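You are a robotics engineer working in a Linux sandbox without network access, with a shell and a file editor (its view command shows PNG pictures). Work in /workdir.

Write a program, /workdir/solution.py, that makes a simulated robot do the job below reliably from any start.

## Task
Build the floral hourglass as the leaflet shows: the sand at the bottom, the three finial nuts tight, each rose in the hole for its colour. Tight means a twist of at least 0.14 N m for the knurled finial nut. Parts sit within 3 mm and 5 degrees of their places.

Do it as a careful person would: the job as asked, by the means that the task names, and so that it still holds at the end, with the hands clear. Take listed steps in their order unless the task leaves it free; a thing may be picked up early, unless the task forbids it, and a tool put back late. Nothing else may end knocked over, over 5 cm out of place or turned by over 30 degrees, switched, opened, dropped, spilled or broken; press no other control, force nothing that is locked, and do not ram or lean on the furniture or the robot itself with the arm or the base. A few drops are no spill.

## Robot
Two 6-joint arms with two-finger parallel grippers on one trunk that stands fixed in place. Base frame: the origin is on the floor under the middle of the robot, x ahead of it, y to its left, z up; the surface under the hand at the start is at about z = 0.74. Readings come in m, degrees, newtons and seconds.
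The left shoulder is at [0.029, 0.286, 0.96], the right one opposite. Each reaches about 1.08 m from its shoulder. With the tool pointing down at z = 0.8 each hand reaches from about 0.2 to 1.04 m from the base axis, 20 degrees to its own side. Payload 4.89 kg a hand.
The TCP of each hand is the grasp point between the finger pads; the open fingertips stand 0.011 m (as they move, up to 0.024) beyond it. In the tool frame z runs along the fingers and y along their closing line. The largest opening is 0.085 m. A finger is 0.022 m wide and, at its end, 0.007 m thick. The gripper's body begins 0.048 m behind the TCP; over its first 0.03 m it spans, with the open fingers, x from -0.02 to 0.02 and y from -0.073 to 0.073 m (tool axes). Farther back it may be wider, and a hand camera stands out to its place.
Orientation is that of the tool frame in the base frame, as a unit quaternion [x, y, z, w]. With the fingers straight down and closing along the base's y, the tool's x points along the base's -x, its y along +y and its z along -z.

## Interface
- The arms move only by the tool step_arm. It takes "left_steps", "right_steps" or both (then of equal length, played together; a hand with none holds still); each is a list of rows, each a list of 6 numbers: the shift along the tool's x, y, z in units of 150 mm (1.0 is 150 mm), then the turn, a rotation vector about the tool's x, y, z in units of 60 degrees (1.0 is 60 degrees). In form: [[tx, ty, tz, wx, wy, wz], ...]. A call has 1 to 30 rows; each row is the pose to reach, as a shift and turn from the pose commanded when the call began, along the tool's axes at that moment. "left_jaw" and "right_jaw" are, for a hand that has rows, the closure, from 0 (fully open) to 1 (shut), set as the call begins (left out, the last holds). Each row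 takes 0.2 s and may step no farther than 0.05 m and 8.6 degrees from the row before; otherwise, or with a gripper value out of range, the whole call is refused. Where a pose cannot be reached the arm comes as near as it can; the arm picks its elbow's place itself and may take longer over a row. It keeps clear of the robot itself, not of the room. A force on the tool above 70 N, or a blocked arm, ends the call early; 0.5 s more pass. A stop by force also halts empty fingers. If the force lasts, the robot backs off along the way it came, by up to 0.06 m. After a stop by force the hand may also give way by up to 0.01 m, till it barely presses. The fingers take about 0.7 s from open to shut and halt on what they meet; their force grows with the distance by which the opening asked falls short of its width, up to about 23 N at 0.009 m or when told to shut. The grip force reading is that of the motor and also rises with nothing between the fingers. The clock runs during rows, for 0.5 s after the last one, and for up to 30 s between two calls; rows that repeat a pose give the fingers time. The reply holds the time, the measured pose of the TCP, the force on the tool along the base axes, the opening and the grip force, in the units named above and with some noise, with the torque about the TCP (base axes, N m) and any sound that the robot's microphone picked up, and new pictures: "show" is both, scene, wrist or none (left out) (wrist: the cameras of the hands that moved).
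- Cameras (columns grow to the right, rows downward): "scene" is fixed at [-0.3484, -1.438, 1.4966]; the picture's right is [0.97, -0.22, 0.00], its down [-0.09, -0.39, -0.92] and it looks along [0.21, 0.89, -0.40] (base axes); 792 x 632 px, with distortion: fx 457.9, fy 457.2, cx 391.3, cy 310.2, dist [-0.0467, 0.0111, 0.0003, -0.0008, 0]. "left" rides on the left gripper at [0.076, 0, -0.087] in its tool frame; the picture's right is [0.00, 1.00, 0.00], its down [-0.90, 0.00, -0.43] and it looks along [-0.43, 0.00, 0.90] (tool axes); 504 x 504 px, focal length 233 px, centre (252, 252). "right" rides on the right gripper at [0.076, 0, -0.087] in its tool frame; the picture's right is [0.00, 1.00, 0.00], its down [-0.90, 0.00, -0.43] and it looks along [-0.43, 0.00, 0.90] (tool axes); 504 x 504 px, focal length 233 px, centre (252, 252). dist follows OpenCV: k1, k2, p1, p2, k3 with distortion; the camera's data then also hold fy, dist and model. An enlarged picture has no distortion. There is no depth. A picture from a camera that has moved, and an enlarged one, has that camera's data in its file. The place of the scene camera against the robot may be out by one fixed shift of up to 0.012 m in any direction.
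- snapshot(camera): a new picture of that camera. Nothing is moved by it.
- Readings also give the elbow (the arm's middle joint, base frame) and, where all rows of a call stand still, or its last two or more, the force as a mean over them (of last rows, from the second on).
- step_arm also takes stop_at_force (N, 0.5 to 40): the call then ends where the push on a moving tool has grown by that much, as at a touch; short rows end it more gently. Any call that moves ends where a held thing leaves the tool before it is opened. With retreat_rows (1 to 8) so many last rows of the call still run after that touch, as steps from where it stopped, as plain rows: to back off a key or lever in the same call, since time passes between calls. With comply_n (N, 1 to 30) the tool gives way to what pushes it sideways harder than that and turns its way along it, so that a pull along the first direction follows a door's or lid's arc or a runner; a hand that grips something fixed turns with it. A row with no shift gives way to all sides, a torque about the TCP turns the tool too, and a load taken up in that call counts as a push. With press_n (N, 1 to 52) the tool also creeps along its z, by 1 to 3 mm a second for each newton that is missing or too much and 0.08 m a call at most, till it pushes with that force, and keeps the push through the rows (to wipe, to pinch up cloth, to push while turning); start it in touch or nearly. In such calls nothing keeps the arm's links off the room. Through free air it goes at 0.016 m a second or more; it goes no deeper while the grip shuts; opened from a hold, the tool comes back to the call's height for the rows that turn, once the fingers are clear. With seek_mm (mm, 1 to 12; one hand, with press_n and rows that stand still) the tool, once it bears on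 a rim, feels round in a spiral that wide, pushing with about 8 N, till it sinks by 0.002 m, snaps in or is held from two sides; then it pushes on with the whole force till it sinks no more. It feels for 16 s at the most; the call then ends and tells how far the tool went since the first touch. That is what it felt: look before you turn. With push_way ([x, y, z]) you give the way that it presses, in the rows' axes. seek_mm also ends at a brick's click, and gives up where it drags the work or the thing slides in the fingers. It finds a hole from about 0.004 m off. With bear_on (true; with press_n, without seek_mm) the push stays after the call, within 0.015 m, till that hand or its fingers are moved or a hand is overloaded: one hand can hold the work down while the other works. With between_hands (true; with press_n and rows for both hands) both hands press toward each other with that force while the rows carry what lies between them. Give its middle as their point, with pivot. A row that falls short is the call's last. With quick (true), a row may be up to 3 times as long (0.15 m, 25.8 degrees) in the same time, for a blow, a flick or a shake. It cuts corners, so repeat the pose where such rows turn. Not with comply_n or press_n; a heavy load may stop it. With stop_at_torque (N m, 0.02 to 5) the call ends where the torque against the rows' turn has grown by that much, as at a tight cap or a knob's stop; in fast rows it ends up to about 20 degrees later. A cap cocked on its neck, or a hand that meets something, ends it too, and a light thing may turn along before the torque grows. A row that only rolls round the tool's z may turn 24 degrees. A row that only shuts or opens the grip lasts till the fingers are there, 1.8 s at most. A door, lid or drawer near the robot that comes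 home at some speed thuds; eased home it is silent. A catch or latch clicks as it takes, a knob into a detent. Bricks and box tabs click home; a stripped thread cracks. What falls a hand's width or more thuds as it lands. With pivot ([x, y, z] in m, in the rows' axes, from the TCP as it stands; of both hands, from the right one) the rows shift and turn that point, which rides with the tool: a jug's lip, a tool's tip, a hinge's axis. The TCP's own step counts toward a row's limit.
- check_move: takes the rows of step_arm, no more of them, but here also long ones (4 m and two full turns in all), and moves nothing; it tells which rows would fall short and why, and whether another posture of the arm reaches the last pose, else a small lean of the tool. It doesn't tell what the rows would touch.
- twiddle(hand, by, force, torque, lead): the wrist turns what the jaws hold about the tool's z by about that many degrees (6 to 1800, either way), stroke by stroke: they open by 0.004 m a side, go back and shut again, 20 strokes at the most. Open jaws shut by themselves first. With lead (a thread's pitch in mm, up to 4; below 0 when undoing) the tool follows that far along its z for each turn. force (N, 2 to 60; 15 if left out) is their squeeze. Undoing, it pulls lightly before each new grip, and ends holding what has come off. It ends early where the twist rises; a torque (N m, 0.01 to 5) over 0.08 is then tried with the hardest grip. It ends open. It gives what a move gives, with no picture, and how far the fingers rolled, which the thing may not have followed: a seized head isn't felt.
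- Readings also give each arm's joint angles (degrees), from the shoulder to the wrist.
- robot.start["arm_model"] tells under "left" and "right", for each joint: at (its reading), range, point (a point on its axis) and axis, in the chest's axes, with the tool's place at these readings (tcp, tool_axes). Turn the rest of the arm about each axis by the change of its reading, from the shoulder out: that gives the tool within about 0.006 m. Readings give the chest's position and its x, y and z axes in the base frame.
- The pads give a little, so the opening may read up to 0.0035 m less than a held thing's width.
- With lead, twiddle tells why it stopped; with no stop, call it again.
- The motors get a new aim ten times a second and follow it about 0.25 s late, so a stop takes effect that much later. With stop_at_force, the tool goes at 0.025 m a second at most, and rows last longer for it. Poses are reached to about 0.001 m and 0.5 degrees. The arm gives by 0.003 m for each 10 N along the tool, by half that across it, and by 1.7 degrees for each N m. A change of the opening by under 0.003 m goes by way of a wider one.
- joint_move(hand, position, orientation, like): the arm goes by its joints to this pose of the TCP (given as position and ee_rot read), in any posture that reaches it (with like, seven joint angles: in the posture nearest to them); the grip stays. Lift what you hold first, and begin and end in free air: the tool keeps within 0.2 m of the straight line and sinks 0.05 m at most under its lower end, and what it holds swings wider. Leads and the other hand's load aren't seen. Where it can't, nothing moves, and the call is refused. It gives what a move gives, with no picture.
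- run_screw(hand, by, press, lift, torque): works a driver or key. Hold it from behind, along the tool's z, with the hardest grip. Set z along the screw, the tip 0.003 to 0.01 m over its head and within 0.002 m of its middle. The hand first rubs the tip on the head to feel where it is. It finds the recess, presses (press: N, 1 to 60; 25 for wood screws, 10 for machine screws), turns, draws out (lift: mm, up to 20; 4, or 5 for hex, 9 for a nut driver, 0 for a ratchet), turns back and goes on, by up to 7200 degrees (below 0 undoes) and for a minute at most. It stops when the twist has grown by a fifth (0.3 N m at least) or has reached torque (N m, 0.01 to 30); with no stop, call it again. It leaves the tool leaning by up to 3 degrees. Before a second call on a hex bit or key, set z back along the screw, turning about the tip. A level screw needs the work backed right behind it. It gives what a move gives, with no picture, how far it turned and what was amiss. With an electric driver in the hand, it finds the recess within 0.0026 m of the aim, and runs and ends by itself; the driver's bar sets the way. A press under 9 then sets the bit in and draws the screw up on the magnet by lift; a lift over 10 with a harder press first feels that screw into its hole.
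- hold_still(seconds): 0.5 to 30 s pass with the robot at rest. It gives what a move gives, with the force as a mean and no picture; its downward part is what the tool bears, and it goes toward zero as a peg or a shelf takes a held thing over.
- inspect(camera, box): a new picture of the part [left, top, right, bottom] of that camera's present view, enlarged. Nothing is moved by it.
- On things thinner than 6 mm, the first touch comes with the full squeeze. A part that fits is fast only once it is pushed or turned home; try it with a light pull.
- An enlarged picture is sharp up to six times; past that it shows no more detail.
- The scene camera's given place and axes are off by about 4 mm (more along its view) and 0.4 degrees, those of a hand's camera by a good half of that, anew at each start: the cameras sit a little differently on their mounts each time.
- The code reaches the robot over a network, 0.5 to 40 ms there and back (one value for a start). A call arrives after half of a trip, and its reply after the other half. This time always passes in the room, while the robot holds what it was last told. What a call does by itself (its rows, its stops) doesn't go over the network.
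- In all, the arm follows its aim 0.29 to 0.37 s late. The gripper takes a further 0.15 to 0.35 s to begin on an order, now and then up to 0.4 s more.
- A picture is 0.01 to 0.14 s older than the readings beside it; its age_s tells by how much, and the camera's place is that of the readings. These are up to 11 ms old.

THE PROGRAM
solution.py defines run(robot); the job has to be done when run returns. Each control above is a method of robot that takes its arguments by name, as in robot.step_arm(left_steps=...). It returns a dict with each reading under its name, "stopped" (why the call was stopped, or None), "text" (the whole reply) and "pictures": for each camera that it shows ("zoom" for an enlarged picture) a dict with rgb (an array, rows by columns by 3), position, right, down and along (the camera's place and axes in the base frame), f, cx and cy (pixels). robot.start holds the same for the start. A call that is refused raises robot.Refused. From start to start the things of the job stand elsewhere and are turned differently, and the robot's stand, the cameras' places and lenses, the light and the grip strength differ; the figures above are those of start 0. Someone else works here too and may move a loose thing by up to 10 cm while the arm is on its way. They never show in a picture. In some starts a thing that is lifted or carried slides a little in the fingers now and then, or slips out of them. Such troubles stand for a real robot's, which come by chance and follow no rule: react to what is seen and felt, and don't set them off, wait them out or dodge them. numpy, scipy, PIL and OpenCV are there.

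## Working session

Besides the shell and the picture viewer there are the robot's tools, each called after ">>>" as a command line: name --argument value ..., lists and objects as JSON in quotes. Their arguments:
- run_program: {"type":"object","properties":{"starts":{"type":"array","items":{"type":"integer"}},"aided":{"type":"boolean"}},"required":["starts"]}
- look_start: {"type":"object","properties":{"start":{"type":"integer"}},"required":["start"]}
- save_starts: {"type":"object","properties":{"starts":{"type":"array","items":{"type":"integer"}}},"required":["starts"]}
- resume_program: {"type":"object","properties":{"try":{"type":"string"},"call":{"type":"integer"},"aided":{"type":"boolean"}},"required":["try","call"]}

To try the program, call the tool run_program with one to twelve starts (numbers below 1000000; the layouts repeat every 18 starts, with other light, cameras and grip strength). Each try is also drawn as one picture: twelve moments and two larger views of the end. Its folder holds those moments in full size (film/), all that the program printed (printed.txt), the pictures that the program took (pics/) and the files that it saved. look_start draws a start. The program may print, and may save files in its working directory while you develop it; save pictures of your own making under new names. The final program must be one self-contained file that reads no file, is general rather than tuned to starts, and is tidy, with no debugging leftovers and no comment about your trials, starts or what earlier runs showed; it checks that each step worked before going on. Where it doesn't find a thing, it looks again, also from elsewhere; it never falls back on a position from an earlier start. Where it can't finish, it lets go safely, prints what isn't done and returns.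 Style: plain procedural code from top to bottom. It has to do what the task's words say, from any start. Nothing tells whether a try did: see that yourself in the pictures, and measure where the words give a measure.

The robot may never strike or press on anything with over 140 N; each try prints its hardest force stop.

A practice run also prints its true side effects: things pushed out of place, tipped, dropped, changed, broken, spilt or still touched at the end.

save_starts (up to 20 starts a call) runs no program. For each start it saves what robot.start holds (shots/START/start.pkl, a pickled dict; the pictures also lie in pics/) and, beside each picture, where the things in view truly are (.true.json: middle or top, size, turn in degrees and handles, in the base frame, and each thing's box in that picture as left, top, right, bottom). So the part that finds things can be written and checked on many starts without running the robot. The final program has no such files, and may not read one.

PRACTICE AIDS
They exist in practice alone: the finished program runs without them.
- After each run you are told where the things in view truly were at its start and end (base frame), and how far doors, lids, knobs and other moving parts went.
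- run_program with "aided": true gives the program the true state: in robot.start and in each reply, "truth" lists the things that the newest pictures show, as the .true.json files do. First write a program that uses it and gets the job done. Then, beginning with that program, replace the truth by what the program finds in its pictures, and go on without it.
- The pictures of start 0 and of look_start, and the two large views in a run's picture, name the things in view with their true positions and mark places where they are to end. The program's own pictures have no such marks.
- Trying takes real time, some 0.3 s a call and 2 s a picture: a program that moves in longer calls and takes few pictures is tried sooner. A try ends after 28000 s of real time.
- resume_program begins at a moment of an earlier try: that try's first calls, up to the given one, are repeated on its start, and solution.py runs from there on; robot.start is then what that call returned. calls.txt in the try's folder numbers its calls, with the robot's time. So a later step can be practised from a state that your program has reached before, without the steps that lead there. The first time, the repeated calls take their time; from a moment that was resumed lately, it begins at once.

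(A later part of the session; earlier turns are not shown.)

View /workdir/m.png

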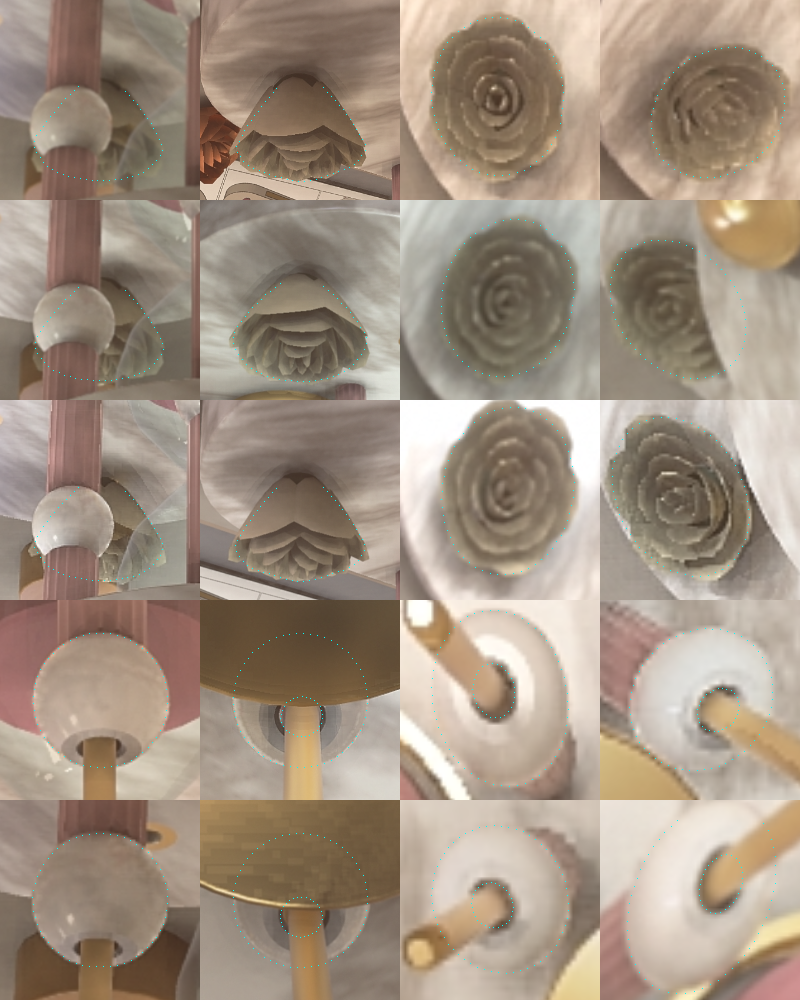

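```bash
cd /workdir && wc -l src/* && cat src/85_handle* && cat src/90_job*
```

```text
  127 src/00_head.py
   97 src/10_geometry.py
  135 src/20_pictures.py
  113 src/30_base.py
  218 src/40_parts.py
  188 src/45_scene.py
  125 src/50_body.py
  203 src/60_motion.py
  134 src/70_survey.py
  170 src/80_plan.py
  368 src/85_handle.py
  105 src/90_job.py
 1983 total
# ---------------------------------------------------------------- picking up

def forget(part):
    world["parts"] = [each for each in world["parts"] if each is not part]


def extent(kind):
    return 2 * length(np.array(body(kind))).max()


def nearer_hand(point):
    return "left" if from_base(point)[1] > 0 else "right"


def next_part(kind):
    """The loose part of that kind which looks easiest to take; if none is known, it is sought ever farther off."""
    for more_rows in (0, 1, 2, 2):
        if not loose_parts(kind):
            search(more_rows)
    if not loose_parts(kind):
        raise LookupError("no loose %s is to be found" % NAMES[kind])
    return min(loose_parts(kind), key=awkwardness)


def loose_parts(kind):
    return [part for part in world["parts"] if part["kind"] == kind]


def awkwardness(part):
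    others = np.vstack([part_spheres(each) for each in world["parts"] if each is not part] + [world["fixed"]])
    room = cKDTree(others[:, :3]).query(hull_points(part))[0].min()
    return 30 * len(part.get("failed", ())) + angle(axis_of(part), UP) / 6 - min(room, 25) - 20 * part["score"]


def neighbour(part):
    """The nearest other loose part, if it lies close enough to be in the fingers' way."""
    gaps = [(cdist(hull_points(part), part_spheres(each)[:, :3]).min(), each) for each in world["parts"]
            if each is not part and each["kind"] in JOB_KINDS]
    return min(gaps + [(25, None)], key=lambda gap: gap[0])[1]


def look_closely(part):
    """A part fitted anew to two near views, and those views."""
    kind, hand = part["kind"], nearer_hand(part["centre"])
    make_way(hand)
    views = near_views(hand, part["centre"], extent(kind) + 50, part)
    forget(part)
    spot = part["centre"] + np.mean(coloured_piece(kind), 0)[0] * axis_of(part)
    upright = abs(axis_of(part)[2]) > 0.99
    again = as_resting(refine(views, part, 3, turn_spread=(0.3, 0.3, 5) if upright else (10, 10, 10)))
    fit = max(again, fit_resting(views, kind, spot) or again, key=lambda each: each["score"])
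    if kind in ROUNDISH and fit["score"] < 0.75:
        fit = max([fit] + roll_about(views, fit), key=lambda each: each["score"])
    log("  look", desc(part), "->", desc(fit), floating(fit), [v["id"] for v in views])  #D
    if fit["score"] < 0.4:
        world["lost"] = True
        raise RuntimeError("the %s is not where it was" % NAMES[kind])
    fit.update(failed=part.get("failed", []), centre=fit["centre"] - np.clip(floating(fit) / 2, -1.5, 1.5) * UP)
    world["parts"].append(fit)
    return fit, views


def pick(part, views, plan):
    """Take a part as planned and lift it."""
    hand, axes, name = plan["hand"], plan["axes"], NAMES[part["kind"]]
    make_way(hand)
    part["failed"].append(axes)
    travel(hand, plan["position"] + APPROACH * UP, axes, gap=plan["gap"])
    view = close_up(hand, part["centre"], extent(part["kind"]) + 30)
    fit = refine(views + [view] * 3, part, 2, (2, 2, 0.3), (0.3, 0.3, 2))
    log("  last look", desc(fit), quality([view], fit), view["id"])  #D
    if sum(len(edge[0]) for edge in part_edges(view, fit)) > 20 and quality([view], fit) < 0.25:
        raise RuntimeError("the %s has moved" % name)
    position = plan["position"] + fit["centre"] - part["centre"]
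    move(hand, position + (APPROACH - 8) * UP, axes, rest=1)
    if not lower(hand, position, axes, [0], 5):
        if pose(hand)[0][2] > position[2] + 3:
            world["lost"] = True
            raise RuntimeError("the fingers met something above the %s" % name)
        shift(hand, 1.5 * UP)
    set_gap(hand, 0)
    log("  gripped", opening(hand), plan["width"], pose(hand)[0] - position)  #D
    if not 0.75 * plan["width"] - 1.5 < opening(hand) < 1.15 * plan["width"] + 4:
        set_gap(hand, plan["gap"])
        raise RuntimeError("the fingers missed the %s" % name)
    forget(part)
    centred = dict(fit, centre=fit["centre"] + (pose(hand)[0] - position) @ axes[:, 1] * axes[:, 1])
    world["held"] = dict(as_held(centred, *pose(hand)), hand=hand, width=opening(hand))
    is_up = shift(hand, 12 * UP, step=4, stop_at_force=12, rest=0) and lift_away(APPROACH - 12)
    check_hold()
    if not is_up:
        raise RuntimeError("the %s did not come up" % name)


def lift_away(height):
    """Raise the held part; from near the table's edge it goes in over the board, as far as there is room."""
    held = world["held"]
    hand = held["hand"]
    (position, axes), cloud, load = ordered(hand), obstacles(hand), load_boxes(held)
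    inward = max(world["board"][0][0] + 60 - from_site(position)[0], 0) * world["site_axes"][:, 0]
    for share in (1, 0.6, 0.3, 0):
        way = height * UP + share * inward
        if all(clearance(hand, position + t * way, axes, held["width"], cloud, load) > 3 + 7 * t
               for t in np.linspace(0.125, 1, 8)):
            break
    log("  lift", way)  #D
    return shift(hand, way, step=20, rest=0)


def end_hold():
    held = world.pop("held")
    world["left_at"] = carried(held, *pose(held["hand"]))["centre"]


def check_hold():
    held = world["held"]
    if opening(held["hand"]) < min(1.5, held["width"] / 2):
        end_hold()
        world["lost"] = True
        raise RuntimeError("the %s slipped out" % NAMES[held["kind"]])


# ---------------------------------------------------------------- the part in the hand

def held_view(camera):
    """A view of the held part, in the frame of the tool that holds it."""
    held = world["held"]
    position, axes = pose(held["hand"])
    view = close_up(camera, position + axes @ held["centre"], extent(held["kind"]) + 40)
    return dict(view, eye=(view["eye"] - position) @ axes, axes=view["axes"] @ axes,
                grippers=[((p - position) @ axes, axes.T @ r, gap) for p, r, gap in view["grippers"]])


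def measure_held(views):
    """Find how the part sits in the fingers; it may have slid or turned between them."""
    held = world["held"]
    kind = held["kind"]
    grip = vec(0, 0, fingertip(held["width"]) - 7)
    loose = kind in ROSES or kind == "bead"
    spreads = (5, 3 if kind in ROSES else 1, 5), (10, 10, 10) if loose else (0.3, 0.3 if kind == "nut" else 5, 3)
    fits = [refine(views, held, 4 if kind in ROSES else 2, *spreads)]
    for reach, step, most in ((5, 1, 12), (12, 1.5, 48)):
        guesses = [dict(held, centre=grip + turn(EY, a) @ (held["centre"] - grip), axes=turn(EY, a) @ held["axes"])
                   for a in np.arange(-most, most + 1, 4 * step)]
        guess = best_guess(views, guesses, shift_grid(reach, step)[:, [0, 2, 1]], step)
        fits.append(refine(views, guess, 1.5 * step, *spreads))
    fit = max(fits, key=lambda each: each["score"] + 0.03 * (each is fits[0])
              - length(each["centre"] - held["centre"]) / 70 - angle(axis_of(each), axis_of(held)) / 300)
    log("  held", [(f["centre"] - held["centre"], round(angle(axis_of(f), axis_of(held)), 1), [round(quality([v], f), 2) for v in views]) for f in (fit, fits[0])], [v["id"] for v in views])  #D
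    if fit["score"] > 0.3:
        world["held"] = fit
    dump("held")  #D


def hover(target, height):
    """Bring the held part to a height over a target; the side from which it goes there."""
    held = world["held"]
    hand = held["hand"]
    side = plan_delivery(hand, held, target, obstacles(hand))[1]
    if side is None:
        raise RuntimeError("there is no room to put the %s as it is held" % NAMES[held["kind"]])
    log("  deliver", side)  #D
    position, axes = delivery(held, target, side)
    now, now_axes = ordered(hand)
    if length(now - position - height * UP) < 10 and max(map(angle, now_axes.T, axes.T)) < 6:
        move(hand, position + height * UP, axes, rest=1)
    else:
        travel(hand, position + height * UP, axes, held)
    check_hold()
    return side


def show_held(seat):
    """Measure the held part over its seat; a small one is shown to the other hand's camera from two sides."""
    held = world["held"]
    hand, kind = held["hand"], held["kind"]
    cloud, load = obstacles(hand), load_boxes(held)
    height = max(seat["entry"] + 25, (190 - seat["place"][2]) * (kind in ROSES))
    high = dict(seat, centre=seat["centre"] + height * UP)
    final = plan_delivery(hand, held, seat, cloud)[1] or 0
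    sides = [side for side in final + np.arange(-180, 180, 15)
             if clearance(hand, *delivery(held, high, side), held["width"], cloud, load) > 8]
    if not sides:
        raise RuntimeError("there is no room for the %s as it is held" % NAMES[kind])
    last = min(sides, key=lambda side: abs(side - final))
    rolls = {side: posture(hand, *delivery(held, high, side))[0] for side in sides}
    apart = {side: abs(rolls[side] - rolls[last]) for side in sides}
    facing = bearing(pose(other(hand))[0] - seat["centre"])
    if kind in ROUNDISH:
        first = min(sides, key=lambda side: max(abs(wrap(2 * (side - facing))), 30) + apart[side] / 4)
    else:
        first = min(sides, key=lambda side: abs(apart[side] - 60) + abs(rolls[side] - wrist_roll(hand)) / 9)
    views = []
    for side in [last] if first == last or kind in ("glass", "cup", "plate") else [first, last]:
        travel(hand, *delivery(held, high, side), held)
        check_hold()
        views.append(held_view(other(hand)))
    measure_held(views + [held_view(hand)])


def let_go():
    """Open the fingers a little and draw the hand straight up."""
    held = world["held"]
    end_hold()
    set_gap(held["hand"], held["width"] + RELEASE_MARGIN)
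    rise(held["hand"])


def rise(hand, by=APPROACH):
    """Draw a hand straight up; where the arm cannot follow, the tool is gently set upright on the way."""
    try:
        shift(hand, by * UP, step=14, rest=0)
    except RuntimeError:
        position, axes = ordered(hand)
        move(hand, *within_reach(hand, position + by * UP, swing(axes[:, 2], -UP) @ axes), step=5, stop_at_force=8)


def set_down(target):
    """Put the held part on the board, to be taken anew."""
    hand = world["held"]["hand"]
    side = hover(target, 25)
    position, axes = delivery(world["held"], target, side)
    lower(hand, position - 10 * UP, axes, [15, 10, 4], 3.5)
    part = carried(world["held"], *pose(hand))
    del part["hand"]
    let_go()
    world["parts"].append(dict(part, failed=[]))


# ---------------------------------------------------------------- fitting

def height_over(seat):
    held = world["held"]
    return carried(held, *pose(held["hand"]))["centre"][2] - seat["centre"][2]


def slide_in(seat, position, axes):
    """Feel the held part down into its seat, giving way to what guides it; True once it is in."""
    hand, entry, depth = world["held"]["hand"], seat["entry"], seat["release"] or -5
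    settle(hand, position + (entry + 7) * UP, axes)
    free = push_felt(hand)
    for goal, force in [(entry - 4, 3.5)] + [(depth, 6.5)] * 6:
        through = lower(hand, position + goal * UP, axes, [entry - goal, entry - 6 - goal, -goal], force)
        check_hold()
        height = height_over(seat)
        log("  slide", through, height, "entry", entry)  #D
        if through and goal == depth:
            return depth > 0
        if through:
            continue
        if height < seat.get("lands", seat["release"] + 2.5):
            return True
        push = (push_felt(hand) - free) * vec(1, 1, 0)
        log("  push", push)  #D
        if height > entry - 2 and length(push) < 1.5:
            break
        position = vec(*pose(hand)[0][:2], position[2]) + unit(push) * min(0.2 * length(push), 0.8)
        move(hand, vec(*position[:2], pose(hand)[0][2] + 2), axes, rest=1)
    return False


def insert(seat):
    """Bring the held part into its seat: measure, aim and feel, and try round about where it will not go."""
    hand, kind = world["held"]["hand"], seat["kind"]
    for radii in ([0], [0, 0.8, 0.8, 0.8], [0, 1.5, 1.5, 1.5, 1.5, 2.3, 2.3, 2.3, 2.3]):
        show_held(seat)
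        if kind == "nut" and angle(axis_of(world["held"]), -UP) > 5:
            raise RuntimeError("the nut has turned in the fingers")
        if not follow_base([close_up(camera, world["base"], 300) for camera in HANDS]):
            world["lost"] = True
            raise RuntimeError("the base has moved")
        side = hover(seat, seat["entry"] + 22)
        position, axes = delivery(world["held"], seat, side)
        for k, radius in enumerate(radii):
            is_in = slide_in(seat, position + radius * heading(GOLDEN_ANGLE * k), axes)
            if is_in and (kind != "nut" or start_thread(hand)):
                return
            rise(hand, seat["entry"] + 10 - height_over(seat))
            if kind == "nut":
                roll(hand, posture(hand, position, axes, 12)[0] - wrist_roll(hand), rest=0)
    raise RuntimeError("the %s does not go in" % NAMES[kind])


def start_thread(hand):
    """Give the nut its first turn under a light push; True if it runs freely and then holds against a light pull."""
    shift(hand, -THREAD_LEAD * UP, rest=0)
    start = wrist_roll(hand)
    if not roll(hand, ROLL_LIMIT - start, stop_at_torque=0.1, rest=0):
        roll(hand, start - wrist_roll(hand), rest=0)
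        return False
    height = pose(hand)[0][2]
    for _ in range(6):
        shift(hand, 1.1 * UP, rest=0)
        pull = -push_felt(hand)[2]
        log("  thread", pull, pose(hand)[0][2] - height)  #D
        if pull > 2.5:
            shift(hand, -GIVE * pull * UP, rest=0)
            return True
        if pose(hand)[0][2] > height + 2:
            break
    return False


def run_down(seat):
    """Run the nut down its thread in long strokes with a light grip."""
    held = world["held"]
    hand, stroke = held["hand"], 2 * ROLL_LIMIT * THREAD_LEAD / 360
    while height_over(seat) > 0.3:
        set_gap(hand, held["width"] + 6)
        roll(hand, -ROLL_LIMIT - wrist_roll(hand), rest=1)
        position, axes = ordered(hand)
        move(hand, vec(*seat["centre"][:2], position[2] - stroke), swing(axes[:, 2], -UP) @ axes,
             gap=held["width"] - 4, rest=5)
        if not roll(hand, 2 * ROLL_LIMIT, stop_at_torque=0.1, rest=0):
            break
        log("  stroke", height_over(seat), world["reply"][hand + "_wrist_force"])  #D


def tighten(seat):
    """Turn the nut between the fingers until the wrist feels the twist."""
    hand = world["held"]["hand"]
    for _ in range(7):
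        why = call("twiddle", hand=hand, by=360, torque=TIGHT, lead=THREAD_LEAD)["stopped"] or ""
        take_reading(hand)
        log("  twiddle", height_over(seat), world["reply"]["fingers rolled"], why or None)  #D
        seat["loose"] = "torque asked" not in why
        if not seat["loose"] or height_over(seat) < -2.5:
            break


def drive_home(seat):
    """Screw a nut tight or push a rose right in, and let go whatever comes of it."""
    try:
        if seat["kind"] == "nut":
            run_down(seat)
            tighten(seat)
        elif seat["kind"] in ROSES:
            shift(world["held"]["hand"], -4 * UP, step=1, stop_at_force=7)
    finally:
        let_go()


def reach_nut(seat):
    """Put a hand's fingers round a nut that already sits on its rod."""
    hand, (place, depth, width) = nearer_hand(seat["centre"]), GRIPS["nut"][0]
    make_way(hand)
    held = dict(make_part("nut", (fingertip(width) - depth + place) * UP, 180), hand=hand, width=width)
    side = plan_delivery(hand, held, seat, obstacles(hand))[1]
    if side is None:
        raise LookupError("there is no room to turn a loose nut")
    position, axes = delivery(held, seat, side)
    travel(hand, position + APPROACH * UP, axes, gap=width + 16)
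    if not lower(hand, position + 2.5 * UP, axes, [0], 5):
        raise RuntimeError("the fingers met something above the nut")
    world["held"] = held


def is_seated(seat):
    """Whether the part is in its seat: the pictures show it there, or else it is nowhere else on the table."""
    kind = seat["kind"]
    part = dict(make_part(kind, seat["centre"]), planted=True)
    views = [close_up(hand, seat["centre"], extent(kind) + 40) for hand in HANDS]
    fits = [refine([view], part, 2.5, (1.5, 1.5, 1), (2, 2, 2)) for view in views]
    log("  seated", [(fit["centre"] - part["centre"], round(fit["score"], 2)) for fit in fits], [v["id"] for v in views])  #D
    if max(fit["score"] for fit in fits) > 0.45:
        return True
    search()
    return sum(each["kind"] == kind and each["score"] > 0.5 for each in world["parts"]) < still_to_fit(kind)
# ---------------------------------------------------------------- the job

def leaflet():
    """The seats in the leaflet's order. Heights over a seat: where a part enters, and where it is let go."""
    def seat(kind, place, height, entry, release=0, **more):
        return dict(more, kind=kind, place=place + height * UP, tilt=0, entry=entry, release=release, done=False)

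    middle = np.zeros(3)
    seats = [seat("glass", middle, 52.3, 9), seat("cup", middle, 102.3, 7)]
    for kind, height in (("sleeve", 22.5), ("bead", 53.4), ("sleeve", 84.4)):
        half = body(kind)[-1][0]
        seats += [seat(kind, rod, height, ROD_TOP + half - height, max(ROD_TOP - 30 - half - height, 0), on_rod=True)
                  for rod in RODS]
    seats += [seat("plate", middle, 121.3, 12.7)]
    seats += [seat("nut", rod, 124.3, 6.7, on_rod=True, lands=7.5, loose=True) for rod in RODS]
    seats += [seat(colour, eyelet, 4.3, 20) for colour, eyelet in zip(EYELET_COLOURS, EYELETS)]
    return seats + [seat("orange", middle, 139.8, 20)]


def free_hands():
    """After a setback: get both hands up, and put down what is still held."""
    for hand in HANDS:
        if pose(hand)[0][2] < world["base"][2] + 25 or is_dead_end(hand, *pose(hand)):
            rise(hand)
    if "held" in world:
        check_hold()
        held = world["held"]
        hand, cloud = held["hand"], obstacles(held["hand"])
        choices = rests(hand, held, cloud)
        set_down(max(choices, key=lambda rest: plan_delivery(hand, held, rest, cloud)[0] - rest["cost"]))


def fetch(seat):
    """Pick up a part for a seat, or one that is in its way; the target to which it can be brought."""
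    part, views = look_closely(next_part(seat["kind"]))
    world["work_side"] = seat["place"][1]
    plan, blocker = plan_pick(part, [seat]), neighbour(part)
    if (plan is None or plan["room"] < 1.5) and blocker and len(blocker.get("failed", ())) <= len(part["failed"]):
        log("  ASIDE", desc(blocker), plan and plan["room"])  #D
        part, views = look_closely(blocker)
        plan = plan_pick(part, [seat] * (part["kind"] == seat["kind"]))
    if plan is None:
        part["failed"].append(np.eye(3))
        raise RuntimeError("there is no way to take the %s" % NAMES[part["kind"]])
    log("  plan", plan["hand"], plan["merit"], plan["why"], "lean", angle(plan["axes"][:, 2], -UP), "direct" if plan["target"] is seat else plan["target"])  #D
    pick(part, views, plan)
    return plan["target"]


def bring_part(seat):
    """Move a part one step on: into its seat, or onto the board if it has to be taken anew."""
    if world["lost"]:
        search()
    target = fetch(seat)
    if target is seat:
        insert(seat)
        drive_home(seat)
    else:
        set_down(target)


def fill(seat):
    """Go on until a part of the right kind is seen in the seat, and is tight if it is a nut."""
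    log("STEP", seat["kind"], seat["centre"])  #D
    dump("step")  #D
    world["left_at"] = None
    for _ in range(16):
        try:
            free_hands()
            is_over_seat = world["left_at"] is not None and length((world["left_at"] - seat["centre"])[:2]) < 10
            if not (is_over_seat and is_seated(seat)):
                world["left_at"] = None
                bring_part(seat)
            elif seat.get("loose"):
                reach_nut(seat)
                drive_home(seat)
            else:
                seat["done"] = True
                return
        except (RuntimeError, world["robot"].Refused) as setback:
            print("Trying again:", setback)
            log("SETBACK", setback)  #D
    raise LookupError("the %s could not be fitted" % NAMES[seat["kind"]])


def run(robot):
    begin(robot)
    try:
        survey()
        choose()  #D
        for seat in world["seats"]:
            if seat.get("skip"): continue  #D
            fill(seat)
    except Exception as trouble:
        print("Giving up:", trouble)
        log("GIVEUP", __import__("traceback").format_exc())  #D
    try:
        if "board" in world:
            free_hands()
            for hand in HANDS:
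                make_way(hand)
    except Exception as trouble:
        print("The hands are not parked:", trouble)
    missing = [NAMES[seat["kind"]] for seat in world["seats"] if not seat["done"]]
    print("Not fitted: " + ", ".join(missing) if missing else "The hourglass is built.")
```

```bash
cd /workdir && cat src/70_survey* && cat dev/ed.py && cat build.py
```

```text
# ---------------------------------------------------------------- taking stock

def begin(robot):
    start = robot.start
    chest = np.array(start["chest position"])
    world.clear()
    world.update(robot=robot, reply=start, seats=leaflet(), parts=[], fixed=np.zeros((0, 4)), work_side=0,
                 searches=0, lost=False, orders={}, shoulder={}, mount={}, cast={}, dead_ends={})
    for hand in HANDS:
        world["shoulder"][hand] = 1000 * (chest + start["arm_model"][hand]["point"][0])
        world["mount"][hand], world["cast"][hand], world["dead_ends"][hand] = np.zeros(10), vec(5, 0, 0.2), []
        take_reading(hand)


def find_base():
    """Look down from high up, from one place after another, until the base is seen."""
    views = []
    for x, y in ((620, 0), (450, 0), (760, 0), (620, 180), (620, -180)):
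        move_both([(vec(x, y + side * 220, TABLE_Z + 400), tool_axes(180, 10)) for side in (1, -1)])
        views += [picture(hand) for hand in HANDS]
        if spot_base(views):
            return
    raise RuntimeError("the marble base is not to be seen")


def scan_table(middle, rows=3):
    """Views of the work area from a grid of places above it; more rows see farther back."""
    views = []
    for row in range(rows):
        for y in (-170, 0, 170)[::1 - 2 * (row % 2)]:
            move_both([viewpoint(middle + vec(ROW_SPACING * row - 170, y + side * 255, 0), 180, 410, 0, 4 * row)
                       for side in (1, -1)])
            views += [picture(hand, SURVEY_BOX) for hand in HANDS]
    return views


def scan_surroundings():
    """For each hand, three views from places close together of what stands behind and beside the board."""
    triples = {hand: [] for hand in HANDS}
    for x, y in ((-20, 30), (-20, -30), (-80, -30)):
        move_both([viewpoint(world["base"] + vec(x, y + side * 270, 0), 180, 410, 0, 28) for side in (1, -1)])
        for hand in HANDS:
            triples[hand].append(picture(hand))
    return list(triples.values())


def watch_post(hand):
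    """Where an idle hand waits: on its own side with all three rods in view, farther off for work on that side."""
    sign = 1 if hand == "left" else -1
    farther = [(120, 520), (105, 500), (110, 470)] if sign * world["work_side"] > 60 else []
    for side, distance in farther + [(120, 420)]:
        post = viewpoint(world["base"] + 80 * UP, sign * side, distance, 65, 36)
        if posture(hand, *post):
            break
    return post


def scan_base():
    """Near views of the base from many sides, by each hand in turn."""
    views = []
    for hand, sign in zip(HANDS, (1, -1)):
        middle = world["base"] + 40 * UP
        over = viewpoint(middle, 180 + sign * 100, 250, 18)
        move_both([over if h == hand else watch_post(h) for h in HANDS])
        for k in range(3):
            if k:
                roll(hand, sign * 115)
            views.append(close_up(hand, middle, 220))
        move(hand, *viewpoint(middle, sign * 100, 280, 45, 30))
        views.append(close_up(hand, middle, 220))
        move(hand, *watch_post(hand))
        views.append(close_up(hand, middle, 220))
    return views


def survey():
    """Find the base, the cameras' errors, the parts and what stands round them."""
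    find_base()
    views, triples = scan_table(world["base"]), scan_surroundings()
    spot_base(views)
    measure_cast(views)
    if not any(fit_base(scan_base(), cameras_too=True) > 0.6 for _ in range(2)):
        raise RuntimeError("the base's rods and holes are not to be made out")
    world.update(site=world["base"], site_axes=world["base_axes"])
    for view in views + sum(triples, []):
        aim(view)
    find_board(views)
    take_stock(spot_parts(views, COUNTS, *WORK_AREA))
    world["fixed"] = np.vstack([find_surroundings(triples), board_spheres()])
    dump("survey")  #D


def search(more_rows=0):
    """Look over the table again, from other places, for the base and all the parts that are still loose."""
    log("SEARCH", more_rows)  #D
    world.update(searches=world["searches"] + 1, lost=False)
    for hand in HANDS:
        make_way(hand)
    views = scan_table(world["site"] + 40 * heading(GOLDEN_ANGLE * world["searches"]) - 30 * EY, 3 + more_rows)
    if not follow_base(views) and spot_base(views):
        fit_base(views)
    world["parts"] = [part for part in world["parts"] if part["kind"] not in JOB_KINDS]
    kinds, (low, high) = [kind for kind in JOB_KINDS if still_to_fit(kind)], WORK_AREA
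    take_stock(spot_parts(views, kinds, low, high + vec(ROW_SPACING * more_rows, 0)))


def still_to_fit(kind):
    return sum(seat["kind"] == kind and not seat["done"] for seat in world["seats"])


def near_views(hand, point, size, without=None):
    """Two near views of a point, from places well apart."""
    cloud = obstacles(hand, without)
    best = (-np.inf, None)
    for lean, distance, side in itertools.product((0, 18, 36), (190, 235, 290, 360), (180, 120, 240)):
        cost = distance / 8 + lean / 4 + abs(side - 180) / 8
        if 40 - cost <= best[0]:
            continue
        axes, posts = tool_axes(side, lean), []
        for way in unit(vec([-0.15, 0.4, 1], [-0.15, -0.4, 1], [-0.4, 0, 1], [0.12, 0, 1])):
            position = point - axes @ (CAMERA_AT + distance * way)
            if clearance(hand, position, axes, OPEN, cloud) >= 20:
                posts.append((position, way, in_sight(position + axes @ CAMERA_AT, point, cloud, size / 3)))
        for a, b in itertools.combinations(posts, 2):
            merit = min(angle(a[1], b[1]), 40) - cost - 25 * (2 - a[2] - b[2])
            if merit > best[0]:
                best = merit, [a[0], b[0]], axes
    if best[1] is None:
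        raise RuntimeError("there is no place to look from")
    views = []
    for position in sorted(best[1], key=lambda position: length(position - pose(hand)[0])):
        travel(hand, position, best[2], gap=OPEN)
        views.append(close_up(hand, point, size))
    return views
def sub(f,a,b,n=1):
    f='/workdir/src/'+[x for x in __import__('os').listdir('/workdir/src') if x.startswith(f)][0] if len(f)==2 else f
    t=open(f).read(); assert t.count(a)>=1,(f,a); open(f,'w').write(t.replace(a,b) if n==0 else t.replace(a,b,n))
def put(f,name,text):
    """replace a whole function"""
    import re,os
    f='/workdir/src/'+[x for x in os.listdir('/workdir/src') if x.startswith(f)][0]
    t=open(f).read(); i=t.index('def %s('%name); m=re.search(r'\n\n\n(?=def |# -|@)',t[i:]); j=i+m.end() if m else len(t)
    text=text.strip('\n')
    t=t[:i]+(text+('\n\n\n' if m else '\n') if text else '')+t[j:]
    open(f,'w').write(t.rstrip('\n')+'\n')
"""python3 build.py final | dev [extra.py ...]"""
import glob,sys,re
text='\n\n'.join(open(f).read() for f in sorted(glob.glob('/workdir/src/*.py')))
if sys.argv[1]=='final':
    text=''.join(l for l in text.splitlines(True) if not l.rstrip().endswith('#D'))
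else:
    text+='\n\n'+open('/workdir/dev/debug.py').read()+''.join('\n\n'+open(f).read() for f in sys.argv[2:])
compile(text,'solution.py','exec')
open('/workdir/solution.py','w').write(text); print(len(text.splitlines()),'lines')
```

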